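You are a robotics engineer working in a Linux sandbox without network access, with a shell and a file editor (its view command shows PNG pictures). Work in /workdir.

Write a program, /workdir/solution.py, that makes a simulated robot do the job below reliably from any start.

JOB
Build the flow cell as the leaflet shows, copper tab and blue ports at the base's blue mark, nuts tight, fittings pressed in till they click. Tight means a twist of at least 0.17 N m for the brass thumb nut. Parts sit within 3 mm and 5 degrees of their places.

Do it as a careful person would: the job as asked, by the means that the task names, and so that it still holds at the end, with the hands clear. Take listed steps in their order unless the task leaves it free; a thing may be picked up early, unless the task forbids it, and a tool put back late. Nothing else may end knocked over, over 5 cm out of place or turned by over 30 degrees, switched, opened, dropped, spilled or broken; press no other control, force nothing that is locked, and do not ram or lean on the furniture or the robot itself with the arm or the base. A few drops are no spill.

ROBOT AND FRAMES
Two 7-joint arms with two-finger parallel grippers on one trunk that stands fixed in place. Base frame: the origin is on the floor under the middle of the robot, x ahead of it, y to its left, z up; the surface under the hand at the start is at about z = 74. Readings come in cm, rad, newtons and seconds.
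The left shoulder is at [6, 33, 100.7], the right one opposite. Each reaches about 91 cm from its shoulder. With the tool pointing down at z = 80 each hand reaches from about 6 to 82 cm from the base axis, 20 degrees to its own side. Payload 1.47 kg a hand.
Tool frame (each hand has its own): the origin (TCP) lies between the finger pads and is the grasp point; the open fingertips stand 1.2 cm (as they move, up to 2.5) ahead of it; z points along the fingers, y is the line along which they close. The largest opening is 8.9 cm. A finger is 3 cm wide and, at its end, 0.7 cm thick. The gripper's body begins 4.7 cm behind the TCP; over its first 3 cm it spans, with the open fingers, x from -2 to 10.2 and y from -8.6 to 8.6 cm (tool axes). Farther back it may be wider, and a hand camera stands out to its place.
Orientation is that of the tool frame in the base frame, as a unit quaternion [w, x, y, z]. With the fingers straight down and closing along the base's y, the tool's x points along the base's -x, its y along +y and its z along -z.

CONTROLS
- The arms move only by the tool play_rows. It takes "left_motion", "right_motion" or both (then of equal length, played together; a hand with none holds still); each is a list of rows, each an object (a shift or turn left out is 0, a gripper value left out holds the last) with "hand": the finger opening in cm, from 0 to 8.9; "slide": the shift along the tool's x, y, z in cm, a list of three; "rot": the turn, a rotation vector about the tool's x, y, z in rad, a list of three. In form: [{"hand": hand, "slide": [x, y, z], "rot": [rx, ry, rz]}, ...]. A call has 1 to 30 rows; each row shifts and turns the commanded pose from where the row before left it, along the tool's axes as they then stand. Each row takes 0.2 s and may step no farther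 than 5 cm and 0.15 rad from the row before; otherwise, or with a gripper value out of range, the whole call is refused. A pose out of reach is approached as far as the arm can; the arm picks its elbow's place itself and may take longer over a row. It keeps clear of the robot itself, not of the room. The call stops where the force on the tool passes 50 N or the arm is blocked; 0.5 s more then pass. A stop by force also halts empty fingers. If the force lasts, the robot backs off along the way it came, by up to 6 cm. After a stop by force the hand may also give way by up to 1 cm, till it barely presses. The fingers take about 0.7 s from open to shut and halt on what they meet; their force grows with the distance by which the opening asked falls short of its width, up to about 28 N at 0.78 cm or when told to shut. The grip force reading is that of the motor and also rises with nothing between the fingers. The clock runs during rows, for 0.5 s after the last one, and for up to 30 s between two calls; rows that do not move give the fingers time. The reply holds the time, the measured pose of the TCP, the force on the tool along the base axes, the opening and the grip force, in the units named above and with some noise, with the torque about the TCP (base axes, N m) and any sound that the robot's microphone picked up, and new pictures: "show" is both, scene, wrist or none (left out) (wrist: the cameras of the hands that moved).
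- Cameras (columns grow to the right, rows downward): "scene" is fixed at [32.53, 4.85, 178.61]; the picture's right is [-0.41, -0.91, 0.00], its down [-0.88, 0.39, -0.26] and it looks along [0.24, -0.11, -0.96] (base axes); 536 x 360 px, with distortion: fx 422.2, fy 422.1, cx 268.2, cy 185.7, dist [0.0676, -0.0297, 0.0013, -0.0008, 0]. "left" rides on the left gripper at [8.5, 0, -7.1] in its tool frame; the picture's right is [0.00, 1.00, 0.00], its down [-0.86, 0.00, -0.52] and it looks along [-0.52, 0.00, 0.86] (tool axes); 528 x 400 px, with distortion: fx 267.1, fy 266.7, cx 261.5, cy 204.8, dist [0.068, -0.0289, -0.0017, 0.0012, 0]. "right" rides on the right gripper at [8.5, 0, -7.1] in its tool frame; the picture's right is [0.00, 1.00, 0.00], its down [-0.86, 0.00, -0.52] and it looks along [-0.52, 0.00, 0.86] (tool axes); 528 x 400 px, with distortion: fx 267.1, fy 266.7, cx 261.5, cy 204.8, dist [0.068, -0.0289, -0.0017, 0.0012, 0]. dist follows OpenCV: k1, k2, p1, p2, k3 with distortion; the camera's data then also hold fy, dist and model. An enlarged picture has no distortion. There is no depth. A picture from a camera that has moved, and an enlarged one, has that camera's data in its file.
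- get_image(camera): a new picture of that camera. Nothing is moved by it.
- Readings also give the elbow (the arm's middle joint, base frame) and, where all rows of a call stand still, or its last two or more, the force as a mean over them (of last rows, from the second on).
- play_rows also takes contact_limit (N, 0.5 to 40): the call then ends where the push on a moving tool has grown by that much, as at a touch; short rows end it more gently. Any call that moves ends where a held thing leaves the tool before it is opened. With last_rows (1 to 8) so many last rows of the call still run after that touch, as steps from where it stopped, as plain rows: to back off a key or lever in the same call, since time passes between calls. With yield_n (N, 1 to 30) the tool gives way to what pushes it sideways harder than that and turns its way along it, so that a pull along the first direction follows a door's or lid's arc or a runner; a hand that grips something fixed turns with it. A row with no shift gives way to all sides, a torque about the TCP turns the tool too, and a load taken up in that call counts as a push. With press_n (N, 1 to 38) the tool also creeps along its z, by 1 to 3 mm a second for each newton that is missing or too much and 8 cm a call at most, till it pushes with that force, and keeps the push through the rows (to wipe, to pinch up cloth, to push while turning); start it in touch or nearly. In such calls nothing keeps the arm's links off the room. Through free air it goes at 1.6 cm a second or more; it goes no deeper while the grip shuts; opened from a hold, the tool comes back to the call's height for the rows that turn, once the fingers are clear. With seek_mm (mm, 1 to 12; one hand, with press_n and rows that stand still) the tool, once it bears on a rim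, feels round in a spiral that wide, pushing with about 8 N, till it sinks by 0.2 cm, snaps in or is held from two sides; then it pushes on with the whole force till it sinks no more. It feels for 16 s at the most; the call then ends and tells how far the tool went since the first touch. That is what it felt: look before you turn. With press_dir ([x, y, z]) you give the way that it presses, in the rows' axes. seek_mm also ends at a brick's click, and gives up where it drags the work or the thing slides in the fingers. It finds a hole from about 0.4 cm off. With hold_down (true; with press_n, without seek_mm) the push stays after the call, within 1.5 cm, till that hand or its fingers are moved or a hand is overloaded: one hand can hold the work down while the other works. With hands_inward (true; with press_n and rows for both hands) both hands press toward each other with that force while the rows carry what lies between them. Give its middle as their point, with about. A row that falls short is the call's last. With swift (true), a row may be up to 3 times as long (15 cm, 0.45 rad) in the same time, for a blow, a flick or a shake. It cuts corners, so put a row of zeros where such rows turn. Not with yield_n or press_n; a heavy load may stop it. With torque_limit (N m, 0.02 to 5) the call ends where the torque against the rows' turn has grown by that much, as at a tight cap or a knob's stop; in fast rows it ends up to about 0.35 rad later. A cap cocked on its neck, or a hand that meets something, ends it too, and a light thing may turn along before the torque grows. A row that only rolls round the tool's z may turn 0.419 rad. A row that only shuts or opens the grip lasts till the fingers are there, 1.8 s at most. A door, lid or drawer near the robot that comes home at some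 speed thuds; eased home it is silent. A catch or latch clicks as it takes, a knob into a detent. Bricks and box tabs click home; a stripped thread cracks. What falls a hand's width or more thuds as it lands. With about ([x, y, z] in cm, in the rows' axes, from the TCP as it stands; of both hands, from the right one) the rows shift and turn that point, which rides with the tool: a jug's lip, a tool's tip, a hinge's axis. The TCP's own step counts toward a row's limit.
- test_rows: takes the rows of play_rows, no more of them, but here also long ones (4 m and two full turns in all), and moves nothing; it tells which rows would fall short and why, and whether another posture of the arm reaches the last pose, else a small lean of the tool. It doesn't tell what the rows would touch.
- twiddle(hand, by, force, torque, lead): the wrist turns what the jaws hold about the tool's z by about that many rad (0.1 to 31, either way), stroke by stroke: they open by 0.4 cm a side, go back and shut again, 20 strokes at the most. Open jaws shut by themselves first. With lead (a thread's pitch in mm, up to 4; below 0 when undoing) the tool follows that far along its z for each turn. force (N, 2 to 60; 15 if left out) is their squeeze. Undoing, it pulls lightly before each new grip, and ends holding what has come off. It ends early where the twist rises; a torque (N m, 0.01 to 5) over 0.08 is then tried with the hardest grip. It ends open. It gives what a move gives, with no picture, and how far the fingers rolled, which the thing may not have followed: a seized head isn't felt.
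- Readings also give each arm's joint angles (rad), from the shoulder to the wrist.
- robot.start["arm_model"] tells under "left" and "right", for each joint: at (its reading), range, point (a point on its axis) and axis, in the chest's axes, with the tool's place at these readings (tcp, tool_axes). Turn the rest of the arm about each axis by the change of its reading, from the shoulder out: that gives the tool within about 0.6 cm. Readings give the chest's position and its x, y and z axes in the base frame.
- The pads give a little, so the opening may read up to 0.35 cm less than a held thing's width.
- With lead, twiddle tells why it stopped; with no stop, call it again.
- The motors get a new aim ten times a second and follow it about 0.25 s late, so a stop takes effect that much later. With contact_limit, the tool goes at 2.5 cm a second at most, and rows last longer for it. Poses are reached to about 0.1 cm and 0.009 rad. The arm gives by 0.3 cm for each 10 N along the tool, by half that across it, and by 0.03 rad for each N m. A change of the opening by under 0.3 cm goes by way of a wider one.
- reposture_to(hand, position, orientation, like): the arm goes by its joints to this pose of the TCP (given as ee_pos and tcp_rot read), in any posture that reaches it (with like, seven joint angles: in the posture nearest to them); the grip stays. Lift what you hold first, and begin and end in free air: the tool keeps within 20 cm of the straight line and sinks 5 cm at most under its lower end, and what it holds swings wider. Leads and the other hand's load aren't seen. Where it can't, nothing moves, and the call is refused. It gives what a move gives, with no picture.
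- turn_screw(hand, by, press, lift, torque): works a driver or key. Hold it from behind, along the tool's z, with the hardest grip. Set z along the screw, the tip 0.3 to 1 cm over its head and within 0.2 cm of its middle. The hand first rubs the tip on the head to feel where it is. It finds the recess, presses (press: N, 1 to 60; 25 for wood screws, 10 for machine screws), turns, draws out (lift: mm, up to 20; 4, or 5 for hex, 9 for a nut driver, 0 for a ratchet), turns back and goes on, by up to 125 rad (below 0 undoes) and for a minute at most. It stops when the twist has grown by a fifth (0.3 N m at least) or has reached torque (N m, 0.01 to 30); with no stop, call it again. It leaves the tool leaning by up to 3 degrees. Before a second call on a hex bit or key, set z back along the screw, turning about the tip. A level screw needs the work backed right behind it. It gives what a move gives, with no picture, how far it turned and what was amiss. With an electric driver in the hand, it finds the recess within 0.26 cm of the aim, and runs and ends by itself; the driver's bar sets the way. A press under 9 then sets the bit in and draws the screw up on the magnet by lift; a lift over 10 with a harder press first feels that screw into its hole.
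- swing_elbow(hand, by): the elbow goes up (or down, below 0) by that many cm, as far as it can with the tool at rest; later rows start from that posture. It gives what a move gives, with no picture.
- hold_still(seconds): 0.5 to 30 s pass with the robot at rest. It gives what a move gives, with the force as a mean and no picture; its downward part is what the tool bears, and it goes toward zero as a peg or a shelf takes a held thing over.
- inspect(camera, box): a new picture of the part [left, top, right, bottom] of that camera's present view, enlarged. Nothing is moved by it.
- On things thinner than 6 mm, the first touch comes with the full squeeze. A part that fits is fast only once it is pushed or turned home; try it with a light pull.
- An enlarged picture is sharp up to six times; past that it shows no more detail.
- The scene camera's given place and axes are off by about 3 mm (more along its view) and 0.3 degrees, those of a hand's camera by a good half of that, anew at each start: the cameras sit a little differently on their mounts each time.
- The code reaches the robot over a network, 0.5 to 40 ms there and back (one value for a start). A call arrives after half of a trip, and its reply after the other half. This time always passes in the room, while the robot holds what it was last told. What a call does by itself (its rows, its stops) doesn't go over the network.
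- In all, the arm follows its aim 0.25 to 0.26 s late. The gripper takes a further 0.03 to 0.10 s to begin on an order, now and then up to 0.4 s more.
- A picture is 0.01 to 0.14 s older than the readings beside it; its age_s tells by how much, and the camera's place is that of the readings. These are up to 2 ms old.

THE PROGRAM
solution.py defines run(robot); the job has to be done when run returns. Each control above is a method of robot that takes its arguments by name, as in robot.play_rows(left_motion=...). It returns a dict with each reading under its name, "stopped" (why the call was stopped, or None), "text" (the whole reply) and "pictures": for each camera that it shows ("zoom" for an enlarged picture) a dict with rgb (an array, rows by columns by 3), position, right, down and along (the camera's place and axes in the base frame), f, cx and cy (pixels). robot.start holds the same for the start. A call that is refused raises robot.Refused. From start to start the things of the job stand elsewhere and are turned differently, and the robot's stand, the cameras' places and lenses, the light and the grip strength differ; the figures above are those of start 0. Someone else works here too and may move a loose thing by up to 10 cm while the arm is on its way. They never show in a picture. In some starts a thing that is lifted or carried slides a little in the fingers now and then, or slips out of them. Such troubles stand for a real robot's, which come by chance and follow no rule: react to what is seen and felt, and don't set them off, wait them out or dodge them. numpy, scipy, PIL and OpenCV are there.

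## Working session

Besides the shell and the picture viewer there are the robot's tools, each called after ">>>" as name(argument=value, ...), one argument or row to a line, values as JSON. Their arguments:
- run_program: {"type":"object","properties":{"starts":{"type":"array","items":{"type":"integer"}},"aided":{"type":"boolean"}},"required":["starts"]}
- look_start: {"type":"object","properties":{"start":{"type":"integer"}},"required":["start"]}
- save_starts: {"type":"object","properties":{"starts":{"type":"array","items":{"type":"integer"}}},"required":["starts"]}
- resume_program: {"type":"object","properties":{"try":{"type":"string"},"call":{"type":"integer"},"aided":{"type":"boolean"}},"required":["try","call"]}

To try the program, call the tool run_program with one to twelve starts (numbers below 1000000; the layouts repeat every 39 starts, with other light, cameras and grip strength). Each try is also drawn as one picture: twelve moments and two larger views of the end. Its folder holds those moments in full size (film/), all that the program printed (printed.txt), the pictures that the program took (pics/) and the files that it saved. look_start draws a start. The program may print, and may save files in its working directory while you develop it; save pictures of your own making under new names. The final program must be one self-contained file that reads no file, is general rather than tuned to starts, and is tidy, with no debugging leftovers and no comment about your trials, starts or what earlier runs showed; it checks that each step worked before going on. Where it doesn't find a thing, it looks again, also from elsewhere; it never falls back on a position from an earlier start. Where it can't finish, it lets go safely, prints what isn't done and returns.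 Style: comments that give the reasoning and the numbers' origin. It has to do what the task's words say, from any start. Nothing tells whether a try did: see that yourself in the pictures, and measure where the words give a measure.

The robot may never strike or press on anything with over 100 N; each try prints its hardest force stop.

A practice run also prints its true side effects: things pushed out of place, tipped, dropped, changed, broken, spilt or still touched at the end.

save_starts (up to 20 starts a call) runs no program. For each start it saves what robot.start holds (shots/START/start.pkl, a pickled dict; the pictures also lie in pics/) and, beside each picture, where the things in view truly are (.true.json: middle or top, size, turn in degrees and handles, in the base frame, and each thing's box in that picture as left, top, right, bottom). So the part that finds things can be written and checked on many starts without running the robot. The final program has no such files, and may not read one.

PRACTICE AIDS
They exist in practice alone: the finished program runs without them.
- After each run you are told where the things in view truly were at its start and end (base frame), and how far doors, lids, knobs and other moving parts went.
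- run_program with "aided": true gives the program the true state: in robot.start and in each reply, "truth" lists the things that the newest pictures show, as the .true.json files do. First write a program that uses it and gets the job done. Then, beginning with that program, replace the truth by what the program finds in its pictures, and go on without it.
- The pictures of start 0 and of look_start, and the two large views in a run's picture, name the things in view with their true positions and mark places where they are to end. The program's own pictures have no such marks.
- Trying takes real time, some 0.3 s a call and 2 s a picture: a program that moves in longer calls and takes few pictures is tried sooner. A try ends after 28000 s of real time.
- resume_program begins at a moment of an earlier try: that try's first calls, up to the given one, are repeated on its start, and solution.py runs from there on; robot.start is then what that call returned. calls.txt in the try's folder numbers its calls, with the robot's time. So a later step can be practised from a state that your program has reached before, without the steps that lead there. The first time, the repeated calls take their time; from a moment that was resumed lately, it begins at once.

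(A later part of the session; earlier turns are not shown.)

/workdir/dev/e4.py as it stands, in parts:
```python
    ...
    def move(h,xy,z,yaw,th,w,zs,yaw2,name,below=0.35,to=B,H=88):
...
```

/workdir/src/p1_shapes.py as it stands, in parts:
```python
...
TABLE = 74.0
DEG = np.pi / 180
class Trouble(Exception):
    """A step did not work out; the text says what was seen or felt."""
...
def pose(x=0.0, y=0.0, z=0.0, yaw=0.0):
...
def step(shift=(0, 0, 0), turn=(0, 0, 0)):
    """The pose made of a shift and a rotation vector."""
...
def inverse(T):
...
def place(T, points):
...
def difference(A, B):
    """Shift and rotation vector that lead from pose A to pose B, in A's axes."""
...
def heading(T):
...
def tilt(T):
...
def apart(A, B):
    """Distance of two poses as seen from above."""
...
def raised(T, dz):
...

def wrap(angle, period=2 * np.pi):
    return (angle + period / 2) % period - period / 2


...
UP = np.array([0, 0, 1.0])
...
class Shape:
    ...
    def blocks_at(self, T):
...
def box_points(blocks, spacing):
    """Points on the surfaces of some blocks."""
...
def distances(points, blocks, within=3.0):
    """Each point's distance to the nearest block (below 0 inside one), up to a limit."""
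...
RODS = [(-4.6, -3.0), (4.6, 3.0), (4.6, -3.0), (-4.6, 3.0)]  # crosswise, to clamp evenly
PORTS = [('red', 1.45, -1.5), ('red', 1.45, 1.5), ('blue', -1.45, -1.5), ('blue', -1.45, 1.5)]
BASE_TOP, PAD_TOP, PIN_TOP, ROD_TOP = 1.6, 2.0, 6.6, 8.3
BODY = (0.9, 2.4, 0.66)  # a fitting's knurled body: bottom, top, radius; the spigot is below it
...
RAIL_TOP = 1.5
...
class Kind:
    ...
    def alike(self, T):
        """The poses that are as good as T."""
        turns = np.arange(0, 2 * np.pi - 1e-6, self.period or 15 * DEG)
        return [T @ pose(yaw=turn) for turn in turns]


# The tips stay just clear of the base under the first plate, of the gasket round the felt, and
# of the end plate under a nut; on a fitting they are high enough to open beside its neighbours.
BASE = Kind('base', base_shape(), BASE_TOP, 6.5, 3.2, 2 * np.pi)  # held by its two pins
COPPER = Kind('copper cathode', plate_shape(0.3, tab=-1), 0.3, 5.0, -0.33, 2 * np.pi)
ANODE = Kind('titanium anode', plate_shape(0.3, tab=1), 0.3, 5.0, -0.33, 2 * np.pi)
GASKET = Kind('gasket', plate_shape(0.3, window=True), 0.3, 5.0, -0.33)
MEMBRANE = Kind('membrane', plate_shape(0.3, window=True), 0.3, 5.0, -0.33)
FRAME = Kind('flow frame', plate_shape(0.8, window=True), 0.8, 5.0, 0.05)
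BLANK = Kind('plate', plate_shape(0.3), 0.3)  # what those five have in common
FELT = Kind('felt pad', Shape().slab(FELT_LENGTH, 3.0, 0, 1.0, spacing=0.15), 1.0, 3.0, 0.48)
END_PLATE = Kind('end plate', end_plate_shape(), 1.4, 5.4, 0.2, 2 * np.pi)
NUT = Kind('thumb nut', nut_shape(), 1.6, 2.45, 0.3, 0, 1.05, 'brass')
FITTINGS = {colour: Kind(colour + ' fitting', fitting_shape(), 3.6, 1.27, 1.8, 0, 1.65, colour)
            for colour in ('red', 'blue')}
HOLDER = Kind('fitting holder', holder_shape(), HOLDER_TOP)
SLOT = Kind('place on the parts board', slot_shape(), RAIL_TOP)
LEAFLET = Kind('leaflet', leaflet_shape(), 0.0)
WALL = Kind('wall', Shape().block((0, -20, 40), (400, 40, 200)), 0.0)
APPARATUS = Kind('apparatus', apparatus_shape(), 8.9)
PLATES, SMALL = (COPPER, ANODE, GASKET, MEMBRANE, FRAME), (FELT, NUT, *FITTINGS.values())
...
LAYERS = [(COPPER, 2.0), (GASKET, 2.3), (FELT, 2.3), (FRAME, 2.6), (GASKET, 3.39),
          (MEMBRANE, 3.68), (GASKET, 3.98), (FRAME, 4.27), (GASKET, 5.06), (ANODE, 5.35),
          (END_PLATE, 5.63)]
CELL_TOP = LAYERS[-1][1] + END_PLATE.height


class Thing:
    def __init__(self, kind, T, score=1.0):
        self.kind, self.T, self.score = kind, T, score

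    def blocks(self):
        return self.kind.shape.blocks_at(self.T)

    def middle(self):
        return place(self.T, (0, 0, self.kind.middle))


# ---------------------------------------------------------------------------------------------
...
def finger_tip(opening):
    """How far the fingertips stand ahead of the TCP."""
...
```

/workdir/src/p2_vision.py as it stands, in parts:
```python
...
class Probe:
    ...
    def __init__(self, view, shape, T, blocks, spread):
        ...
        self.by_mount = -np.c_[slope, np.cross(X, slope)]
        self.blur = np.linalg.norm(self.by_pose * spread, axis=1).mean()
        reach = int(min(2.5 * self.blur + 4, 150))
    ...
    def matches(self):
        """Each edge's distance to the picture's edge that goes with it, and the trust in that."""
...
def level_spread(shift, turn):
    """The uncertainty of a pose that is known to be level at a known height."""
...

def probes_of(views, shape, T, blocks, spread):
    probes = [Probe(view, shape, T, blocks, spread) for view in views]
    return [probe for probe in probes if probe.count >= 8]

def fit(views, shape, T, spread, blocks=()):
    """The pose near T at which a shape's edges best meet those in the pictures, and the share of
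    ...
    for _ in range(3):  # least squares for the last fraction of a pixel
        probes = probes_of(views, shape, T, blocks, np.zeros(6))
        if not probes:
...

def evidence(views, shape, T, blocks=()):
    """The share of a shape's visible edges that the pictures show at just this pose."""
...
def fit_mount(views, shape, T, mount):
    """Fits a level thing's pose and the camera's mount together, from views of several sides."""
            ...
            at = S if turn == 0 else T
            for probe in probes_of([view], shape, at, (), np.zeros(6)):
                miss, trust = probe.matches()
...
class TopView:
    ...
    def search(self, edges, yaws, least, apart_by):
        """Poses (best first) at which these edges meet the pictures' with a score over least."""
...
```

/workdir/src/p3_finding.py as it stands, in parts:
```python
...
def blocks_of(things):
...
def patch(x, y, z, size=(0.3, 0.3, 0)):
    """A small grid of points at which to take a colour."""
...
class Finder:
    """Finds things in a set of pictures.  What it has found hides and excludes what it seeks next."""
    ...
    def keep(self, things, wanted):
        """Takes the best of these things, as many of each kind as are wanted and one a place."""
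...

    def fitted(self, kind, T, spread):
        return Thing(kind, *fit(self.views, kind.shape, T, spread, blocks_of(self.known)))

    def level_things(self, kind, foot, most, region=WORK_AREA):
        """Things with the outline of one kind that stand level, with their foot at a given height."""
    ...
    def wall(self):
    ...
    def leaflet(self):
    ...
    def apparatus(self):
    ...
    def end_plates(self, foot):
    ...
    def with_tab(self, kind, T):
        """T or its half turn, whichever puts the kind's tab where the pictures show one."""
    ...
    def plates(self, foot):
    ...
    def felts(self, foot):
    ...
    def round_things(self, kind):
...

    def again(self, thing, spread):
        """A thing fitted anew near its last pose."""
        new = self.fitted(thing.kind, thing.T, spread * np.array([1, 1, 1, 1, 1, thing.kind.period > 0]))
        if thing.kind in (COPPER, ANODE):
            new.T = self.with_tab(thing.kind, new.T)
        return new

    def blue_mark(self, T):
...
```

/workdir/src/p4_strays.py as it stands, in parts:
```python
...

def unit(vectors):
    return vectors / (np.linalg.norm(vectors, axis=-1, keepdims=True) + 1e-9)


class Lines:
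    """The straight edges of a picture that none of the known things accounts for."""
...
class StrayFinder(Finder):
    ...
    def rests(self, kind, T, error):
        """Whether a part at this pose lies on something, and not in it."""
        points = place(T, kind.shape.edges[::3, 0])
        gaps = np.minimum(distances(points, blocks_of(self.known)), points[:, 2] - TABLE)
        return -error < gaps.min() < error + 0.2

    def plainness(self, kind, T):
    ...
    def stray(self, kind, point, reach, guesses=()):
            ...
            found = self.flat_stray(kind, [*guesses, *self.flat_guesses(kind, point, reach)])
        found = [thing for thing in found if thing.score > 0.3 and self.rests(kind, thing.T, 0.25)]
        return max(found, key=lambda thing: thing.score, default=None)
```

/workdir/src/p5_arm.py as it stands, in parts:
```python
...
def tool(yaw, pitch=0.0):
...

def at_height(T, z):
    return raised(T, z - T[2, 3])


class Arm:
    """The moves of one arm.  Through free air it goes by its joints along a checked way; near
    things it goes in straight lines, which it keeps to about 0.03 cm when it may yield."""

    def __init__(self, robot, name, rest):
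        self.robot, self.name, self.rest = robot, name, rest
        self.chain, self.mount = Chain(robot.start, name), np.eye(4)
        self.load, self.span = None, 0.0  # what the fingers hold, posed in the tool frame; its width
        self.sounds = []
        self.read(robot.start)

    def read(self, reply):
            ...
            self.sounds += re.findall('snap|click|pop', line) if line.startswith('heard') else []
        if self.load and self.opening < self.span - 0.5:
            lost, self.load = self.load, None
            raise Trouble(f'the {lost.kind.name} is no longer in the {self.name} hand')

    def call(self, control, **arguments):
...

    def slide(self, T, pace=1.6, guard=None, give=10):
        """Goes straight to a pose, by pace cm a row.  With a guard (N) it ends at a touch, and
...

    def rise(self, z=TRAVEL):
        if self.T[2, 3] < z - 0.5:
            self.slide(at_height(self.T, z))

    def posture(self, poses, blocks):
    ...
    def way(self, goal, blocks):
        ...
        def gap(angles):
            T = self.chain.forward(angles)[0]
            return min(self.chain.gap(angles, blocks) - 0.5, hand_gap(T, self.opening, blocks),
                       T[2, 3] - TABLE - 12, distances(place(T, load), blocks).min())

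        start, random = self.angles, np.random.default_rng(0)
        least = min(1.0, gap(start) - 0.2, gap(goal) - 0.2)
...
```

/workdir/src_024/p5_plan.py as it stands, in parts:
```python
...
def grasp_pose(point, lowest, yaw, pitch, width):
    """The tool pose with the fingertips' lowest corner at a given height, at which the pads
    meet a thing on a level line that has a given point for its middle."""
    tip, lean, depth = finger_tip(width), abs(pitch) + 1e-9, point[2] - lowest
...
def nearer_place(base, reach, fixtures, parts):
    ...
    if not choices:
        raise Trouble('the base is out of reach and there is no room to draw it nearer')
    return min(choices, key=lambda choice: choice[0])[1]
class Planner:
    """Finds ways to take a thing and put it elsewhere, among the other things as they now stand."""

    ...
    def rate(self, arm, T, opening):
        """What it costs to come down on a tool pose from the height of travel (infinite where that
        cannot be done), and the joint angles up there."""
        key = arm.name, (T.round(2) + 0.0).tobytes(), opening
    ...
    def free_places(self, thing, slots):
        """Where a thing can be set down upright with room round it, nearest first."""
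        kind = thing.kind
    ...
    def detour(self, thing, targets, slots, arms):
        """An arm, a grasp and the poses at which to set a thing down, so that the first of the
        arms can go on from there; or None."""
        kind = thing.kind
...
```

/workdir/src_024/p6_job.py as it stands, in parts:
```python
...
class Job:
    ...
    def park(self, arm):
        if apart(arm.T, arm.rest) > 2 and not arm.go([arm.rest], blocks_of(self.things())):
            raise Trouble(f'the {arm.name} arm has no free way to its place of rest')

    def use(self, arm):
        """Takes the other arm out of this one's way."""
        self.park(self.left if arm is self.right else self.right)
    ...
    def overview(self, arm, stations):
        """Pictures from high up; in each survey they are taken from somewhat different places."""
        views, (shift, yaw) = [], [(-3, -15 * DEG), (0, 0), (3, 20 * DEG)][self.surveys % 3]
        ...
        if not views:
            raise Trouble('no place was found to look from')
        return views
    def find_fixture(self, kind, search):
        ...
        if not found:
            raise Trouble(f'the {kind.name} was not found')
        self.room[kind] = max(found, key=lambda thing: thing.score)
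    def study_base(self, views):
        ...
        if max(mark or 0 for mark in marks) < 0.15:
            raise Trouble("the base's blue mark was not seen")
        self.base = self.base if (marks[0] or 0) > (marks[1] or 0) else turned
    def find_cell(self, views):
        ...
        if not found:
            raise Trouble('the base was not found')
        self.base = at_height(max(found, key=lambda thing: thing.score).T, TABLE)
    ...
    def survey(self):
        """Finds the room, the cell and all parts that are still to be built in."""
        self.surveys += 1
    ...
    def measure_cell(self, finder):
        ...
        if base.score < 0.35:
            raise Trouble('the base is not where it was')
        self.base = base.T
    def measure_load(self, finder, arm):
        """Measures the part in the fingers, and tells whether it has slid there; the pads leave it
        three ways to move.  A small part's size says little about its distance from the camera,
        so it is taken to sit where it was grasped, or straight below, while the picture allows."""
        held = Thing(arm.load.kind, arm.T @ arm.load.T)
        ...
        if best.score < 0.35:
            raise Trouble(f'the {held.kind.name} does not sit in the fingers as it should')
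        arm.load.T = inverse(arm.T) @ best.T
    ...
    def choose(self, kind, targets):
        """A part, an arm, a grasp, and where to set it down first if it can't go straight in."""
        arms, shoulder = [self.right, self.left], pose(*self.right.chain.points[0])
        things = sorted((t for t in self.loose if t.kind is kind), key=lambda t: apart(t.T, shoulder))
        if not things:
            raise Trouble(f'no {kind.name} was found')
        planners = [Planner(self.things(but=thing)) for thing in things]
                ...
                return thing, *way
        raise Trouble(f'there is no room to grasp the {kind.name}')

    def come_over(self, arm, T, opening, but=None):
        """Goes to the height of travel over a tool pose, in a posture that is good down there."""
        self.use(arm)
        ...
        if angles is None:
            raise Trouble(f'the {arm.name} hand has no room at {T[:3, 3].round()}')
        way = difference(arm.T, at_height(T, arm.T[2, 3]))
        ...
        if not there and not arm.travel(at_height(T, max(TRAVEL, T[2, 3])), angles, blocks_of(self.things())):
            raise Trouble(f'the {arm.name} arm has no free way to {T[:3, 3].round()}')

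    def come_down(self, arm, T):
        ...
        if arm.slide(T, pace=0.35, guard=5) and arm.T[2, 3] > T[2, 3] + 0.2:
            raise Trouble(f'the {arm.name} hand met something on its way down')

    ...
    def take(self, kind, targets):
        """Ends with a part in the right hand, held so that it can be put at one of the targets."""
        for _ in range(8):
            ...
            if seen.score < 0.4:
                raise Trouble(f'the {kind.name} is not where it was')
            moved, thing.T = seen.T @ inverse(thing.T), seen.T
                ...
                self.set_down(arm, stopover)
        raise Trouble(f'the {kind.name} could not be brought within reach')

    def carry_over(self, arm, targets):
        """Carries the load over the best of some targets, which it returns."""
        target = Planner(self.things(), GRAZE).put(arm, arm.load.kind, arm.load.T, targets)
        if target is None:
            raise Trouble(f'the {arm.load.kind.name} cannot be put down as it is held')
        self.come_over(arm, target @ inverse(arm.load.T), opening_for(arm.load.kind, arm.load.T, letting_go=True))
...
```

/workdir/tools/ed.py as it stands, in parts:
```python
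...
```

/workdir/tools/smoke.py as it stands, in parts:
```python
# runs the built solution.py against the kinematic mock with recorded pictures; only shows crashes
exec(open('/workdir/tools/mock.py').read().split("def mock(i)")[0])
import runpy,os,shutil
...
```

```bash
cd /workdir; cat > /tmp/e.py <<'E'
import sys; sys.path.insert(0,'/workdir/tools')
from ed import sub
# ---- p1
sub(1,'''def wrap(angle, period=2 * np.pi):''','''def at_height(T, z):
    return raised(T, z - T[2, 3])


def unit(vectors):
    return vectors / (np.linalg.norm(vectors, axis=-1, keepdims=True) + 1e-9)


def wrap(angle, period=2 * np.pi):''')
sub(4,'''def unit(vectors):
    return vectors / (np.linalg.norm(vectors, axis=-1, keepdims=True) + 1e-9)


''','')
sub(5,'''def at_height(T, z):
    return raised(T, z - T[2, 3])


''','''def drawn_back(T, by):
    """A tool pose moved as nearly upward as the fingers can slide off what lies between them."""
    return step(by * unit(UP - T[2, 1] * T[:3, 1])) @ T


def opening_for(width, letting_go=False):
    """The least opening that allows for the errors of a picture, or that frees a thing."""
    return width + (0.8 if not letting_go else 1.0 if width > 2 else 0.45)


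''')
sub(1,'''        return [T @ pose(yaw=turn) for turn in turns]
''','''        return [T @ pose(yaw=turn) for turn in turns]

    def grips(self):
        """All the ways to pinch it: the point midway between the pads, the line along which they
        close, and the width there."""
        if not self.period:
            yield UP * self.height / 2, UP, self.height
            for dz, turn in itertools.product((0, 0.4, -0.4), np.arange(6) * 30 * DEG):
                yield UP * (self.middle + dz), pose(yaw=turn)[:3, 1], self.width
            return
        for B, half, _ in self.shape.blocks:
            for axis in np.eye(3)[half < 4]:
                reach = np.maximum(half - 0.7, 0) * (1 - axis)
                for offset in itertools.product(*(np.linspace(-r, r, 1 + 2 * round(r / 2 + 0.3)) for r in reach)):
                    yield place(B, offset), axis, 2 * half @ axis
''')
sub(1,'''CELL_TOP = LAYERS[-1][1] + END_PLATE.height


class Thing:
    def __init__(self, kind, T, score=1.0):
        self.kind, self.T, self.score = kind, T, score
''','''CELL_TOP = LAYERS[-1][1] + END_PLATE.height
NUT_START = ROD_TOP - 0.7  # a nut sinks this far over its rod until the threads meet

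# All the parts in their order, with the spots at which they are let go, in the base's frame.
PARTS = ([(kind, pose(z=foot)) for kind, foot in LAYERS] + [(NUT, pose(x, y, NUT_START)) for x, y in RODS]
         + [(FITTINGS[colour], pose(x, y, CELL_TOP - BODY[0])) for colour, x, y in PORTS])
LID = len(LAYERS) - 1  # the end plate's index there
NUTS, PLUGS = range(LID + 1, LID + 5), range(LID + 5, LID + 9)


class Thing:
    def __init__(self, kind, T, score=1.0):
        self.kind, self.T, self.score, self.fallen = kind, T, score, False
''')
# ---- p2: spreads along any axes
sub(2,'''        self.blur = np.linalg.norm(self.by_pose * spread, axis=1).mean()''','''        self.blur = np.linalg.norm(self.by_pose @ spread, axis=1).mean()''')
sub(2,'''def probes_of(views, shape, T, blocks, spread):
    probes''','''def probes_of(views, shape, T, blocks, spread=np.zeros((6, 6))):
    probes''')
s=open('/workdir/src/p2_vision.py').read()
a=s.index('def fit(views'); b=s.index('def evidence')
s=s[:a]+'''def fit(views, shape, T, spread, blocks=(), axes=None):
    """The pose near T at which a shape's edges best meet those in the pictures, and the share of
    its visible edges that is found there.  spread: how far T may be off, as three shifts and
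    three turns in its own axes, or in those of the pose axes.  blocks: what else may hide it."""
    draws = np.r_[np.zeros((1, 6)), np.random.default_rng(0).normal(size=(1500, 6))] * np.sign(spread)
    spread = np.kron(np.eye(2), np.eye(3) if axes is None else T[:3, :3].T @ axes[:3, :3]) * spread
    moved = np.zeros(6)  # in units of the spread
    for shrink in 0.5 ** np.arange(6):  # a random search that narrows round by round
        probes = probes_of(views, shape, T, blocks, shrink * spread)
        if not probes:
            return T, 0.0
        reward = sum(p.reward(shrink * draws @ spread.T) for p in probes) / sum(p.count for p in probes)
        best = shrink * draws[np.argmax(reward - 0.003 * ((moved + shrink * draws) ** 2).sum(axis=1))]
        T, moved = T @ step(*np.split(spread @ best, 2)), moved + best
        if max(p.blur for p in probes) < 1.5:
            break
    for _ in range(3):  # least squares for the last fraction of a pixel
        probes = probes_of(views, shape, T, blocks)
        if not probes:
            return T, 0.0
        miss, trust = map(np.concatenate, zip(*(p.matches() for p in probes)))
        J = np.concatenate([p.by_pose for p in probes]) @ spread
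        # Neighbouring samples share their errors, so about ten of them count as one.
        best = np.linalg.solve(J.T @ (J * trust[:, None]) + 10 * np.eye(6), J.T @ (miss * trust) - 10 * moved)
        T, moved = T @ step(*np.split(spread @ best, 2)), moved + best
    return T, float(trust.mean())


'''+s[b:]
s=s.replace("probes_of(views, shape, T, blocks, np.zeros(6))","probes_of(views, shape, T, blocks)").replace("probes_of([view], shape, at, (), np.zeros(6))","probes_of([view], shape, at, ())")
open('/workdir/src/p2_vision.py','w').write(s)
sub(3,'''    def fitted(self, kind, T, spread):
        return Thing(kind, *fit(self.views, kind.shape, T, spread, blocks_of(self.known)))
''','''    def fitted(self, kind, T, spread, axes=None):
        return Thing(kind, *fit(self.views, kind.shape, T, spread, blocks_of(self.known), axes))
''')
sub(3,'''    def again(self, thing, spread):
        """A thing fitted anew near its last pose."""
        new = self.fitted(thing.kind, thing.T, spread * np.array([1, 1, 1, 1, 1, thing.kind.period > 0]))
        if thing.kind in (COPPER, ANODE):
            new.T = self.with_tab(thing.kind, new.T)
''','''    def again(self, thing, spread, axes=None):
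        """A thing fitted anew near its last pose."""
        new = self.fitted(thing.kind, thing.T, spread, axes)
        if thing.kind in (COPPER, ANODE):
            new.T = self.with_tab(thing.kind, new.T)
        elif not thing.kind.period:  # a turn about its own axis means nothing
            new.T = new.T @ pose(yaw=-difference(thing.T, new.T)[5])
''')
# ---- p5
sub(5,'''        self.load, self.span = None, 0.0  # what the fingers hold, posed in the tool frame; its width
        self.sounds = []
''','''        self.load, self.span = None, 0.0  # what the fingers hold, posed in the tool frame; its width
        self.lost = None                  # what they have lost, posed where that was
        self.sounds = []
''')
sub(5,'''        if self.load and self.opening < self.span - 0.5:
            lost, self.load = self.load, None
            raise Trouble(f'the {lost.kind.name} is no longer in the {self.name} hand')
''','''        if self.load and (self.opening < self.span - 0.5 or 'left the tool' in self.text):
            self.lost, self.load = self.held(), None
            raise Trouble(f'the {self.lost.kind.name} is no longer in the {self.name} hand')

    def held(self):
        return Thing(self.load.kind, self.T @ self.load.T)
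''')
sub(5,'''    def slide(self, T, pace=1.6''','''    def pinch(self, width, name):
        """Shuts far enough for the full squeeze; what is left to shut shows if the thing is lost."""
        self.span = width
        self.grip(width - 0.8)
        if abs(self.opening - width) > 0.35:
            raise Trouble(f'the fingers closed to {self.opening} cm on the {name}')

    def release(self):
        width, self.load, self.span = max(self.span, self.opening), None, 0.0
        self.grip(opening_for(width, letting_go=True))
        self.slide(drawn_back(self.T, 3), pace=0.5)
        self.rise()

    def slide(self, T, pace=1.6''')
sub(5,'''    def rise(self, z=TRAVEL):
        if self.T[2, 3] < z - 0.5:
            self.slide(at_height(self.T, z))
''','''    def sink(self, z, pace, guard=10, give=2):
        """Goes straight down to a height, or until it bears, and gives way easily to the sides."""
        return self.slide(at_height(self.T, z), pace, guard, give)

    def press(self, force, **options):
        self.play([{}] * 6, press_n=force, press_dir=(-self.T[2, :3]).tolist(), **options)

    def rise(self, z=TRAVEL):
        if self.load:  # one that is held by its end hangs lower
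            z += max(0, self.T[2, 3] - box_points(self.held().blocks(), 1.0)[:, 2].min() - 5)
        if self.T[2, 3] < z - 0.5:
            self.slide(at_height(self.T, z))
''')
sub(5,'''            T = self.chain.forward(angles)[0]
            return min(self.chain.gap(angles, blocks) - 0.5, hand_gap(T, self.opening, blocks),
                       T[2, 3] - TABLE - 12, distances(place(T, load), blocks).min())
''','''            T = self.chain.forward(angles)[0]
            carried = place(T, load)
            return min(self.chain.gap(angles, blocks) - 0.5, hand_gap(T, self.opening, blocks),
                       T[2, 3] - TABLE - 12, distances(carried, blocks).min(), carried[:, 2].min() - TABLE - 3)
''')
sub(5,'''def drawn_back(T, by):''','''def overhang(T, opening):
    """How far the fingers would reach into the bench."""
    return max(0.0, TABLE - place(T, hand_points(round(opening, 1))[0])[:, 2].min())


def drawn_back(T, by):''')
E
python3 /tmp/e.py
cat > src/p6_plan.py <<'E'


# ---------------------------------------------------------------------------------------------
# Choosing grasps
# ---------------------------------------------------------------------------------------------

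# Pitches of the tool in degrees.  A pitched tool reaches up to 14 cm farther.  A thing taken
# lying at 55 degrees is upright at 35 degrees the other way, with the hand just off the bench.
DIRECT, FETCH = (0, 4, 8), (0, 8, 16, 24, 32, 45, 55)
UPRIGHT_REACH = 69.5  # from the shoulder, with the fingers straight down and some bend in the elbow
CLEAR = 0.15          # the gap that the hand keeps in a usual grasp
GRAZE = -0.1          # the gap still taken once a plan is under way; it is within a picture's error


class Grasp:
    """A tool pose on a thing, the width between the pads there, how awkward it is, and the gap
    that the hand has to keep."""

    def __init__(self, thing, T, width, cost=0.0, margin=CLEAR):
        self.T, self.hold, self.width, self.cost, self.margin = T, inverse(T) @ thing.T, width, cost, margin


def is_level(thing):
    return tilt(thing.T) < 1 * DEG


def is_lying(thing):
    return not thing.kind.period and abs(tilt(thing.T) - np.pi / 2) < 12 * DEG


def grasp_pose(point, lowest, yaw, pitch, width):
    """The tool pose with the fingertips' lowest corner at a given height, at which the pads
    meet a thing on a level line that has a given point for its middle."""
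    tip, lean, depth = finger_tip(width), abs(pitch) + 1e-9, point[2] - lowest
    behind = min(depth * np.tan(lean), 3.9)
    ahead = min(depth / np.tan(lean), 3.0 / np.cos(lean) - behind)
    along = np.copysign(1, pitch) * (tip * np.sin(lean) - 1.5 * np.cos(lean) + (ahead - behind) / 2)
    z = lowest + tip * np.cos(lean) + 1.5 * np.sin(lean)
    return pose(point[0], point[1], z, yaw) @ pose(x=-along) @ tool(0, pitch)


def usual_grasps(thing, pitches):
    """Grasps across the middle of a level thing, or of a round one on its side."""
    kind, middle = thing.kind, thing.middle()
    for pitch in {side * pitch * DEG for pitch in pitches for side in (1, -1)}:
        if is_lying(thing):
            point, lowest = middle, middle[2] - kind.width / 2 + 0.1
            yaws = np.arctan2(thing.T[1, 2], thing.T[0, 2]) + np.array([0, np.pi])
        elif is_level(thing):
            point = place(thing.T, (0, 0, max(kind.middle, kind.tips + 0.4)))
            lowest = thing.T[2, 3] + kind.tips - (kind.tips > 1) * min(0.4, 1.5 * np.sin(abs(pitch)))
            yaws = heading(thing.T) + np.arange(0, 2 * np.pi - 1e-6, np.pi if kind.period else 15 * DEG)
        else:
            return
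        for yaw in yaws:
            T = grasp_pose(point, max(lowest, TABLE + 0.02), yaw, pitch, kind.width)
            yield Grasp(thing, T, kind.width, 0.6 * abs(pitch) / DEG)  # the least pitch that will do


def odd_grasps(thing):
    """Any grasp that the fingers can get on a thing that is tilted or hemmed in."""
    kind, T = thing.kind, thing.T
    if not kind.period:  # spun so that one of its closing lines is level
        T = T @ pose(yaw=np.arctan2(T[2, 1], T[2, 0]) * (not is_level(thing)))
    for point, axis, width in kind.grips():
        point, axis = place(T, point), T[:3, :3] @ axis
        if abs(axis[2]) > np.sin(47 * DEG):
            continue
        down = unit(axis[2] * axis - UP)
        for side, pitch, depth, corner in itertools.product(
                (1, -1), np.array([0, 12, -12, 24, -24, 35, -35, 45, 55]) * DEG, (0.8, 0.5, 0.33, 0.13), (0, 1)):
            # A pitched pad is lowest at one corner, which may be all that gets down to the thing.
            if corner and not pitch or depth < 0.3 and kind.height > 0.5:
                continue
            G = pose(*point)
            G[:3, :3] = np.c_[np.cross(side * axis, down), side * axis, down]
            G = G @ step(turn=(0, pitch, 0)) @ pose(corner * np.sign(pitch), 0, depth - finger_tip(width))
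            fingers, body = (place(G, points) for points in hand_points(round(opening_for(width), 1)))
            if not overhang(G, width) and distances(np.r_[fingers, body], thing.blocks()).min() > 0.1:
                under = -place(inverse(T), fingers)[:, 2].min()  # it falls by this when it is set down
                cost = (0.25 * np.linalg.norm(point - thing.middle()) + 0.7 * abs(pitch) + 1.5 * abs(axis[2])
                        + 2 * (0.8 - depth) + 0.3 * corner + 0.4 * (width != kind.width) + np.clip(under, 0, 1))
                yield Grasp(thing, G, width, cost, GRAZE / 2)


def on_bench(kind, T):
    """T, raised or lowered so that the thing just touches the bench."""
    return raised(T, TABLE - box_points(kind.shape.blocks_at(T), 0.5)[:, 2].min())


def turned_round(T, count=8):
    return [pose(*T[:3, 3], yaw) @ pose(*-T[:3, 3]) @ T for yaw in np.arange(count) * 2 * np.pi / count]


def halfway_poses(thing, at):
    """For a thing that the hand cannot turn upright in one go: on its side if it is round, else
    tipped so little that it falls flat when it is let go."""
    kind = thing.kind
    if kind.period:
        turns = [step(turn=40 * DEG * np.array(axis)) for axis in ((1, 0, 0), (-1, 0, 0), (0, 1, 0), (0, -1, 0))]
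    else:
        level = -np.arctan2(thing.T[2, 1], thing.T[2, 0])
        turns = [step(turn=(0, np.pi / 2, 0)) @ pose(z=-kind.middle, yaw=level + turn) for turn in (0, np.pi)]
    return [T for turn in turns for T in turned_round(on_bench(kind, at @ turn))]


def rod_reach(base, arm):
    return max(apart(base @ pose(x, y), pose(*arm.chain.points[0])) for x, y in RODS)


def nearer_place(base, arm, fixtures, parts):
    """Where to draw the base for its rods to be within the arm's reach: not far, not turned by
    much, touching nothing on the way, and leaving the parts round it room for the fingers."""
    outline, choices = box_points(BASE.shape.blocks[:1], 0.6), []

    def gaps(T, things):
        return np.array([distances(place(T, outline), thing.blocks(), 4.0).min() for thing in things])

    least = np.minimum(gaps(base, fixtures + parts) - 0.05, 0.5)
    for length, bearing, turn in itertools.product(np.arange(0.5, 4.6, 0.4), np.arange(120, 285, 15) * DEG,
                                                   np.arange(-24, 25, 8) * DEG):
        way = [pose(share * length * np.cos(bearing), share * length * np.sin(bearing)) @ base
               @ pose(yaw=share * turn) for share in (0.33, 0.67, 1)]
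        beyond = max(0, rod_reach(way[-1], arm) - UPRIGHT_REACH)
        if beyond < 0.8 and all((gaps(T, fixtures + parts) > least).all() for T in way):
            crowding = ((4.0 - gaps(way[-1], parts)) ** 2).sum() + 5 * np.maximum(1 - gaps(way[-1], fixtures), 0).sum()
            choices.append((0.3 * length + abs(turn) + crowding + 20 * beyond, way[-1]))
    if not choices:
        raise Trouble('the base is out of reach and there is no room to draw it nearer')
    return min(choices, key=lambda choice: choice[0])[1]


class Planner:
    """Finds ways to take a thing and put it elsewhere, among the other things as they now stand."""

    def __init__(self, others):
        self.blocks, self.rated = blocks_of(others), {}

    def rate(self, arm, T, opening, margin=CLEAR):
        """What it costs to come down on a tool pose from the height of travel (infinite where that
        cannot be done), and the joint angles up there."""
        key = arm.name, (T.round(2) + 0.0).tobytes(), opening, margin
        if key not in self.rated:
            self.rated[key] = np.inf, None
            over = drawn_back(T, 3.5)
            gap = hand_gap(T, opening, self.blocks) if T[2, 2] < -0.5 else -np.inf
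            if gap > margin and all(hand_gap(S, opening, self.blocks) > margin for S in (
                    drawn_back(T, 1), drawn_back(T, 2.5), raised(over, 1.5), raised(over, 5.5))):
                angles = arm.posture([at_height(over, max(TRAVEL, over[2, 3])), T], self.blocks)
                if angles is not None:
                    cost = 2 * max(0, 1 - gap) + 0.3 * abs(angles[2]) + 0.1 * angles[6] ** 2
                    self.rated[key] = cost, angles
        return self.rated[key]

    def put(self, arm, kind, hold, width, targets, margin=CLEAR):
        """The best of some targets for a thing that lies in the tool as hold says, or None.  Where
        the fingers stand out under it, it falls the rest, which a fitting on its spigot does not bear."""
        def cost(target):
            T = target @ inverse(hold)
            fall = 0.15 if kind in FITTINGS.values() and tilt(target) < 0.1 else 0.5 if kind is NUT else 1.0
            if T[2, 2] > -0.5 or overhang(T, width) > fall:
                return np.inf
            return self.rate(arm, T, opening_for(width, letting_go=True), margin)[0]

        best = min(targets, key=cost, default=None)
        return best if best is not None and cost(best) < np.inf else None

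    def transfer(self, kind, grasps, targets, arms):
        """The best arm and grasp with which a thing can be brought to one of the targets, or None."""
        best, least = None, np.inf
        for grasp, arm in itertools.product(sorted(grasps, key=lambda grasp: grasp.cost), arms):
            cost = grasp.cost + 3 * arms.index(arm)
            if cost < least and any((target[2] @ inverse(grasp.hold))[2] < -0.5 for target in targets):
                cost += self.rate(arm, grasp.T, opening_for(grasp.width), grasp.margin)[0]
                if (cost < least and hand_gap(grasp.T, grasp.width, self.blocks) > GRAZE
                        and self.put(arm, kind, grasp.hold, grasp.width, targets) is not None):
                    best, least = (arm, grasp), cost
        return best

    def free_places(self, thing, slots):
        """Where a thing can be set down upright with room round it, nearest first."""
        kind = thing.kind
        outline = box_points(kind.shape.blocks, 0.8)
        size = np.linalg.norm(outline[:, :2], axis=1).max()
        rails = [raised(slot.T, RAIL_TOP) for slot in slots if kind in PLATES]
        for T in sorted(rails, key=lambda T: apart(T, thing.T)):
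            if distances(place(raised(T, 0.25), outline), self.blocks).min() > 0.2:
                yield T
        bench = [pose(x, y, TABLE) for x in range(36, 68, 4) for y in range(-40, 21, 4)]
        for T in sorted(bench, key=lambda T: apart(T, thing.T)):
            if distances(place(T, [(0, 0, 0.5), (0, 0, 3)]), self.blocks, 12.0).min() > size + 3:
                yield T

    def detour(self, thing, targets, slots, arms):
        """An arm, a grasp and the poses at which to set a thing down, so that the first of the
        arms can go on from there; or None."""
        kind = thing.kind

        def goes_on(T, pitches, goals):
            return self.transfer(kind, usual_grasps(Thing(kind, T), pitches), goals, arms[:1])

        def upright(at):
            poses = turned_round(at, 2 if at[2, 3] > TABLE else 8) if kind.period else kind.alike(at)
            return [T for T in poses if not kind.period or goes_on(T, [0], targets)]

        def halfway(at):
            poses = halfway_poses(thing, at_height(at, TABLE))
            return [T for T in poses if kind.period or goes_on(T, FETCH[-1:], kind.alike(at))]

        places = [T for T in itertools.islice(self.free_places(thing, slots), 60)
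                  if apart(T, thing.T) > 2 or not is_level(thing)]
        places = list(itertools.islice((T for T in places if goes_on(T, [0], targets)), 14))
        benches = [T for T in places if T[2, 3] == TABLE]
        for make_grasps in (lambda: usual_grasps(thing, FETCH), lambda: odd_grasps(thing)):
            grasps = list(make_grasps())
            for poses, spots in ((upright, places[:4] + benches[4:8]), (halfway, benches[:6])):
                for at in spots if grasps and (poses is upright or not is_level(thing)) else []:
                    stops = poses(at)
                    way = self.transfer(kind, grasps, stops, arms)
                    if way:
                        return *way, stops
        return None
E
```

```text
(no output)
```

```bash
cd /workdir; cat > /tmp/e.py <<'E'
import sys; sys.path.insert(0,'/workdir/tools')
from ed import sub
sub(6,'''        turns = [step(turn=(0, np.pi / 2, 0)) @ pose(z=-kind.middle, yaw=level + turn) for turn in (0, np.pi)]
''','''        turns = [step(turn=(0, np.pi / 2, 0)) @ pose(z=-kind.middle, yaw=level + spin)
                 for spin in np.arange(12) * 30 * DEG]
''')
sub(6,'''            return self.rate(arm, T, opening_for(width, letting_go=True), margin)[0]
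''','''            return self.rate(arm, T, opening_for(width, letting_go=True), margin)[0] + overhang(T, width)
''')
sub(4,'''        points = place(T, kind.shape.edges[::3, 0])
        gaps = np.minimum(distances(points, blocks_of(self.known)), points[:, 2] - TABLE)
        return -error < gaps.min() < error + 0.2
''','''        points = kind.shape.edges[::3, 0]
        points = place(T, points[points[:, 2] > 0.5] if kind in FITTINGS.values() else points)  # spigots go in holes
        gaps = np.minimum(distances(points, blocks_of(self.known)), points[:, 2] - TABLE)
        return (-error < gaps.min() < error + (1.0 if kind in FITTINGS.values() else 0.2)
                and self.is_free(place(T, [UP * kind.middle]), 0.3 - error)[0])
''')
sub(4,'''        found = [thing for thing in found if thing.score > 0.3 and self.rests(kind, thing.T, 0.25)]
        return max(found, key=lambda thing: thing.score, default=None)
''','''        found = [thing for thing in found if thing.score > 0.3 and self.rests(kind, thing.T, 0.25)]
        return max(found, key=lambda thing: thing.score, default=None)


def settled(thing):
    """A pose that is level, or on the bench or the rails, as far as pictures can tell, made exactly so."""
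    if tilt(thing.T) > (2.5 if thing.kind.period else 6) * DEG:
        return thing.T
    T = pose(*thing.middle() - UP * thing.kind.middle, heading(thing.T))
    floor = min((TABLE, TABLE + RAIL_TOP), key=lambda z: abs(z - T[2, 3]))
    return at_height(T, floor) if abs(floor - T[2, 3]) < 0.15 else T
''')
E
python3 /tmp/e.py
cat > src/p7_job.py <<'E'


# ---------------------------------------------------------------------------------------------
# The bench: what stands where, and how the hands take things and set them down
# ---------------------------------------------------------------------------------------------

# Camera places 44 cm over the bench and the tool's pitch there; each picture covers 52 x 40 cm.
STATIONS = [(44, -33, 15), (60, -31, 15), (72, -32, 24), (68, 5, 22), (58, 6, 15), (44, 5, 15)]


class Bench:
    def __init__(self, robot):
        self.right = Arm(robot, 'right', pose(36, -28, 102) @ tool(0))
        self.left = Arm(robot, 'left', pose(25, 42, 105) @ tool(-30 * DEG))
        self.room, self.slots, self.loose, self.base, self.grey = {}, [], [], None, None
        self.built = {}  # the parts in the cell by their index in PARTS, posed in the base's frame
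        self.surveys, self.missing = 0, 0

    def part(self, index):
        return Thing(self.built[index].kind, self.base @ self.built[index].T)

    def cell(self):
        return [] if self.base is None else [Thing(BASE, self.base), *map(self.part, self.built)]

    def things(self, but=None):
        return [t for t in [*self.room.values(), *self.slots, *self.cell(), *self.loose] if t is not but]

    # ----- looking -----

    def park(self, arm):
        if apart(arm.T, arm.rest) > 2 and not arm.go([arm.rest], blocks_of(self.things())):
            raise Trouble(f'the {arm.name} arm has no free way to its place of rest')

    def use(self, arm):
        """Takes the other arm out of this one's way."""
        self.park(self.left if arm is self.right else self.right)

    def go(self, arm, poses):
        self.use(arm)
        if arm.opening < 8.5:  # open fingers hide the least
            arm.grip(8.9)
        return arm.go(poses, blocks_of(self.things()))

    def overview(self, arm, stations):
        """Pictures from high up; in each survey they are taken from somewhat different places."""
        views, (shift, yaw) = [], [(-3, -15 * DEG), (0, 0), (3, 20 * DEG)][self.surveys % 3]
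        for x, y, pitch in stations:
            if self.go(arm, [pose(x + shift, y + aside, 118) @ tool(yaw, pitch * DEG) @ pose(-8.5, 0, 7.1)
                             for aside in (0, 4, 8, 12)]):
                views.append(arm.picture([99, 0, 429, 250]))  # the part that the fingers leave free
        if not views:
            raise Trouble('no place was found to look from')
        return views

    def around(self, T, size):
        """Pictures of a box on the bench from 25 cm, one from each side that the arm gets to."""
        arm, views = self.right, []
        for side in heading(T) + np.arange(4) * np.pi / 2:
            if self.go(arm, [pose(*T[:2, 3], TABLE + 3, side + turn * DEG)
                             @ pose(25 * np.sin(slant * DEG), 0, 25 * np.cos(slant * DEG))
                             @ tool(0, pitch * DEG) @ pose(-8.5, 0, 7.1)
                             for turn in (0, 25, -25, 45, -45) for slant, pitch in ((38, 0), (28, 14), (22, 24))]):
                views.append(arm.look(place(at_height(T, TABLE), patch(0, 0, size[2], size))))
        return views

    def look_at(self, arm, *things):
        """A close picture of some things, from where the hand is."""
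        points = np.concatenate([place(t.T, t.kind.shape.edges[:, 0]) for t in things])
        return [arm.look(np.r_[points + [0.8, 0.8, 0], points - [0.8, 0.8, 0]])]

    def measure(self, views, thing, spread, axes=None):
        """A thing's pose and score in some pictures, with all the others as what may hide it."""
        others = self.things() + [arm.held() for arm in (self.right, self.left) if arm.load]
        others = [t for t in others if t.kind is not thing.kind or not np.allclose(t.T, thing.T, atol=0.01)]
        return Finder(views, self.grey, others).again(thing, np.asarray(spread, float), axes)

    def measure_cell(self, views, spread=level_spread(0.15, 0.015)):
        """Once the end plate is on, it hides most of the base; it has 0.07 cm of play on the rods."""
        scores = []
        if LID in self.built:
            lid = self.measure(views, self.part(LID), spread)
            self.base, spread, scores = at_height(lid.T, TABLE), level_spread(0.04, 0.006), [lid.score]
        base = self.measure(views, self.cell()[0], spread)
        if max(scores + [base.score]) < 0.35:
            raise Trouble('the base is not where it was')
        self.base = base.T

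    def measure_load(self, views, arm):
        """Measures the part in the fingers, and tells whether it has slid there; the pads leave it
        three ways to move.  A small part's size says little about its distance from the camera,
        so it is taken to sit where it was grasped, or straight below, while the picture allows."""
        held = arm.held()
        sideways = 0.03 if held.kind in SMALL else 0.12
        near, far = (self.measure(views, held, [x, 0.06, z, 0.005, turn, 0.005], arm.T)
                     for x, z, turn in ((sideways, 0.12, 0.02), (0.6, 0.6, 0.2)))
        best = far if far.score > near.score + 0.15 else near
        if best.score < 0.35:
            raise Trouble(f'the {held.kind.name} does not sit in the fingers as it should')
        arm.load.T = inverse(arm.T) @ best.T
        return best is far or np.linalg.norm(difference(held.T, best.T)[:3]) > 0.3

    # ----- the survey -----

    def find_fixture(self, kind, found):
        if not found:
            raise Trouble(f'the {kind.name} was not found')
        self.room[kind] = max(found, key=lambda thing: thing.score)

    def study_base(self, views):
        """Finds the bare base and its blue mark, and how the camera sits on its mount."""
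        found = Finder(views, self.grey, self.room.values()).level_things(BASE, TABLE, 4)
        if not found:
            raise Trouble('the base was not found')
        T = max(found, key=lambda thing: thing.score).T
        self.room[BASE] = Thing(BASE, T)  # to keep clear of while it is looked at
        finder = Finder(self.around(T, (6.5, 4.7, 4.2)) + views, self.grey)
        T = finder.again(self.room.pop(BASE), level_spread(0.3, 0.02)).T
        T, self.right.mount, _ = fit_mount(finder.views, BASE.shape, T, self.right.mount)
        mark, T = max(((finder.blue_mark(S) or 0, S) for S in (T, T @ pose(yaw=np.pi))), key=lambda pair: pair[0])
        if mark < 0.15:
            raise Trouble("the base's blue mark was not seen")
        self.base = T

    def find_cell(self, views):
        """Finds the cell again; it may have been shifted, or a part may have fallen on it.
        Returns the close pictures of it."""
        def refitted(T):
            on_top = [Thing(part.kind, T @ part.T) for part in self.built.values()]
            lid = Finder(views, self.grey, on_top[LID + 1:]).again(on_top[LID], spread) if LID in self.built else None
            return lid or Finder(views, self.grey, on_top).again(Thing(BASE, T), spread)

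        finder, spread = Finder(views, self.grey, self.room.values()), level_spread(0.2, 0.02)
        found = (finder.end_plates(TABLE + LAYERS[LID][1]) if LID in self.built else
                 finder.level_things(BASE, TABLE, 4))
        places = [at_height(t.T, TABLE) @ pose(yaw=np.pi * (t.T[:2, 0] @ self.base[:2, 0] < 0))
                  for t in found if apart(t.T, self.base) < 12]
        self.base = at_height(max(map(refitted, [self.base, *places]), key=lambda thing: thing.score).T, TABLE)
        close = self.around(self.base, (9, 9, 4.2))
        self.measure_cell(close + views)
        return close

    def find_parts(self, views):
        """The parts that are still to be built in, as far as they stand or lie in a usual way."""
        finder = Finder(views, self.grey, [t for t in self.room.values() if t.kind is not HOLDER] + self.cell())
        wanted, parts = self.wanted(), []

        def seek(kinds, search):
            if any(kind in wanted for kind in kinds):
                parts.extend(finder.keep(search(), wanted))

        seek([END_PLATE], lambda: finder.end_plates(TABLE))
        seek(PLATES, lambda: finder.plates(TABLE + RAIL_TOP) + (finder.plates(TABLE) if self.slots else []))
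        self.slots = self.slots or [Thing(SLOT, at_height(t.T, TABLE)) for t in parts if t.kind in PLATES]
        finder.known += self.slots
        holders = [holder for holder in finder.level_things(HOLDER, TABLE, 8) if holder.score > 0.6]
        self.room.update({HOLDER: holder for holder in finder.keep(holders, [HOLDER])})
        seek([FELT], lambda: finder.felts(TABLE))
        for kind in (NUT, *FITTINGS.values()):
            seek([kind], lambda: finder.round_things(kind))
        return parts

    def wanted(self, found=()):
        """The kinds of the parts that are neither in the cell nor among these."""
        kinds = [kind for index, (kind, _) in enumerate(PARTS) if index not in self.built]
        for thing in found:
            kinds.remove(thing.kind)
        return kinds

    def examine(self, kind, T, reach, views=(), guesses=()):
        """Looks from all sides for a part that may lie in any attitude within reach of a place, and
        notes it.  A match that is off to one side gets a look of its own."""
        for _ in range(2):
            views = self.around(pose(*T[:3, 3], 45 * DEG), (min(reach + 4, 9),) * 2 + (3,)) + list(views)
            thing = StrayFinder(views, self.grey, self.things()).stray(kind, T[:3, 3], reach, guesses)
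            if thing is None:
                return False
            if apart(thing.T, T) < 5:
                break
            T, reach, guesses = thing.T, 3, [thing.T]
        thing.T, thing.fallen = settled(thing), True
        self.loose.append(thing)
        return True

    def account_for(self, found, views):
        """Sets what a survey has found against what was known.  Whatever is new, moved or missing
        may have fallen, and its attitude cannot be told from far above."""
        def same(a, b):
            return a.kind is b.kind and apart(a.T, b.T) < 0.5 and abs(tilt(a.T) - tilt(b.T)) < 0.1

        former = self.loose
        self.loose = [t for t in found if any(same(t, old) and not old.fallen for old in former)]
        changed = [t for t in found if t not in self.loose]
        # Those that were there before may be covered now; the look before their grasp will tell.
        for old in former:
            if not old.fallen and old.kind in self.wanted(self.loose + changed) and not any(same(old, t) for t in found):
                self.loose.append(old)
        for thing in changed + [old for old in former if old.fallen]:
            if thing.kind in self.wanted(self.loose) and not any(same(thing, t) for t in self.loose):
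                self.examine(thing.kind, thing.T, 3, views, [thing.T])
        lost = [arm.lost for arm in (self.right, self.left) if arm.lost]
        for kind in set(self.wanted(self.loose)):
            T = next((at_height(t.T, TABLE + 2) for t in lost if t.kind is kind), raised(self.base, 2))
            spots = [self.base @ spot for index, (part, spot) in enumerate(PARTS)
                     if part is kind and index == len(self.built)]
            self.examine(kind, T, 70, views, spots)

    def survey(self):
        """Finds the room, the cell and all parts that are still to be built in."""
        self.surveys += 1
        arm = self.right
        if WALL not in self.room:  # the elbow works close to it; tipping the hand is safe before that
            arm.slide(pose(*arm.T[:3, 3]) @ step(turn=(-15 * DEG, 0, 0)) @ tool(np.pi - 0.2 * (self.surveys - 1)))
            self.find_fixture(WALL, Finder([arm.picture([0, 0, *PICTURE])], None).wall())
        views = self.overview(arm, STATIONS)
        if APPARATUS not in self.room:
            # Most of what the pictures show is bench.
            self.grey = np.median(np.concatenate([v.rgb[::4, ::4].reshape(-1, 3) for v in views]), axis=0)
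            self.find_fixture(WALL, Finder(views, self.grey).wall())
            self.find_fixture(LEAFLET, Finder(views, self.grey).leaflet())
            self.find_fixture(APPARATUS, Finder(self.overview(self.left, [(63, 20, 24)]), self.grey).apparatus())
        if self.base is None:
            self.study_base(views)
            self.loose = self.find_parts(views)
        else:
            close = self.find_cell(views)
            self.account_for(self.find_parts(views), close + views)
        missing, before = self.wanted(self.loose), self.missing
        self.missing = len(missing)
        if len(missing) > before:  # it may be in the way; if it stays unseen, its step will tell
            raise Trouble(f'a {missing[0].name} is not seen')

    # ----- taking and setting down -----

    def choose(self, kind, targets):
        """A part, an arm, a grasp, and where to set it down first if it can't go straight in.
        One that has fallen comes first, since it may be in the way."""
        arms, shoulder = [self.right, self.left], pose(*self.right.chain.points[0])
        things = sorted((t for t in self.loose if t.kind is kind), key=lambda t: apart(t.T, shoulder))
        if not things:
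            raise Trouble(f'no {kind.name} was found')
        for fallen in (True, False):
            planners = [(t, Planner(self.things(but=t))) for t in things if t.fallen == fallen]
            for thing, planner in planners:
                way = is_level(thing) and planner.transfer(kind, usual_grasps(thing, DIRECT), targets, arms[:1])
                if way:
                    return thing, *way, None
            for thing, planner in planners:
                way = planner.detour(thing, targets, self.slots, arms)
                if way:
                    return thing, *way
        raise Trouble(f'there is no room to grasp the {kind.name}')

    def come_over(self, arm, T, opening, but=None):
        """Goes to the height of travel over a tool pose, in a posture that is good down there."""
        self.use(arm)
        angles = Planner(self.things(but)).rate(arm, T, opening, GRAZE)[1]
        if angles is None:
            raise Trouble(f'the {arm.name} hand has no room at {T[:3, 3].round()}')
        over = drawn_back(T, 3.5)
        way = difference(arm.T, at_height(over, arm.T[2, 3]))
        there = np.abs(way * [1, 1, 1, 10, 10, 10]).max() < 1 and np.abs(angles - arm.angles).max() < 0.4
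        if not there and not arm.travel(at_height(over, max(TRAVEL, over[2, 3])), angles, blocks_of(self.things())):
            raise Trouble(f'the {arm.name} arm has no free way to {T[:3, 3].round()}')

    def come_down(self, arm, T):
        arm.slide(drawn_back(T, 3.5))
        if arm.slide(T, pace=0.35, guard=5) and arm.T[2, 3] > T[2, 3] + 0.2:
            raise Trouble(f'the {arm.name} hand met something on its way down')

    def pick(self, arm, thing, grasp):
        T = thing.T @ inverse(grasp.hold)
        self.come_down(arm, T)
        if thing.kind.height < 0.5 and place(grasp.hold, (0, 0, 0))[2] > finger_tip(grasp.width) - 0.2:
            arm.sink(T[2, 3] - 0.3, 0.05, guard=2.5)  # the pads hold a thin plate only from its very floor
        arm.pinch(grasp.width, thing.kind.name)
        hold = inverse(arm.T) @ thing.T
        hold[1, 3] = grasp.hold[1, 3]  # the fingers have centred it
        arm.load = Thing(thing.kind, hold)
        self.loose.remove(thing)
        arm.slide(raised(arm.T, 1.2), pace=0.3)
        arm.rise()

    def take(self, kind, targets):
        """Ends with a part in the right hand, held so that it can be put at one of the targets."""
        for _ in range(8):
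            thing, arm, grasp, stops = self.choose(kind, targets)
            opening = opening_for(grasp.width)
            self.come_over(arm, grasp.T, opening, but=thing)
            roomy = Planner(self.things(but=thing)).rate(arm, grasp.T, opening + 0.5, 0.3)[0] < np.inf
            arm.grip(opening + 0.5 * roomy)
            seen = self.measure(self.look_at(arm, thing), thing, level_spread(0.35, 0.05), pose())
            if seen.score < 0.4:
                self.loose.remove(thing)
                raise Trouble(f'the {kind.name} is not where it was')
            thing.T = seen.T
            T = thing.T @ inverse(grasp.hold)
            gap = hand_gap(T, arm.opening, blocks_of(self.things(but=thing)))
            if apart(T, grasp.T) < 0.7 and gap > max(grasp.margin - CLEAR, GRAZE):
                self.pick(arm, thing, grasp)
                if stops is None:
                    return
                self.set_down(arm, stops, is_level(thing))
        raise Trouble(f'the {kind.name} could not be brought within reach')

    def carry_over(self, arm, targets):
        """Carries the load over the best of some targets, which it returns."""
        target = Planner(self.things()).put(arm, arm.load.kind, arm.load.T, arm.span, targets, GRAZE)
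        if target is None:
            raise Trouble(f'the {arm.load.kind.name} cannot be put down as it is held')
        self.come_over(arm, target @ inverse(arm.load.T), opening_for(arm.span, letting_go=True))
        return target

    def set_down(self, arm, targets, sure):
        """Unless it is sure to stay as it is put, the part is looked at from all sides afterwards."""
        target, kind = self.carry_over(arm, targets), arm.load.kind
        put = target @ inverse(arm.load.T)
        with contextlib.suppress(Trouble):  # however it hangs, the guarded descent finds the bench
            sure, _ = False, self.measure_load(self.look_at(arm, arm.held()), arm)
        arm.slide(raised(put, 3))
E
echo
```

```text
(no output)
```

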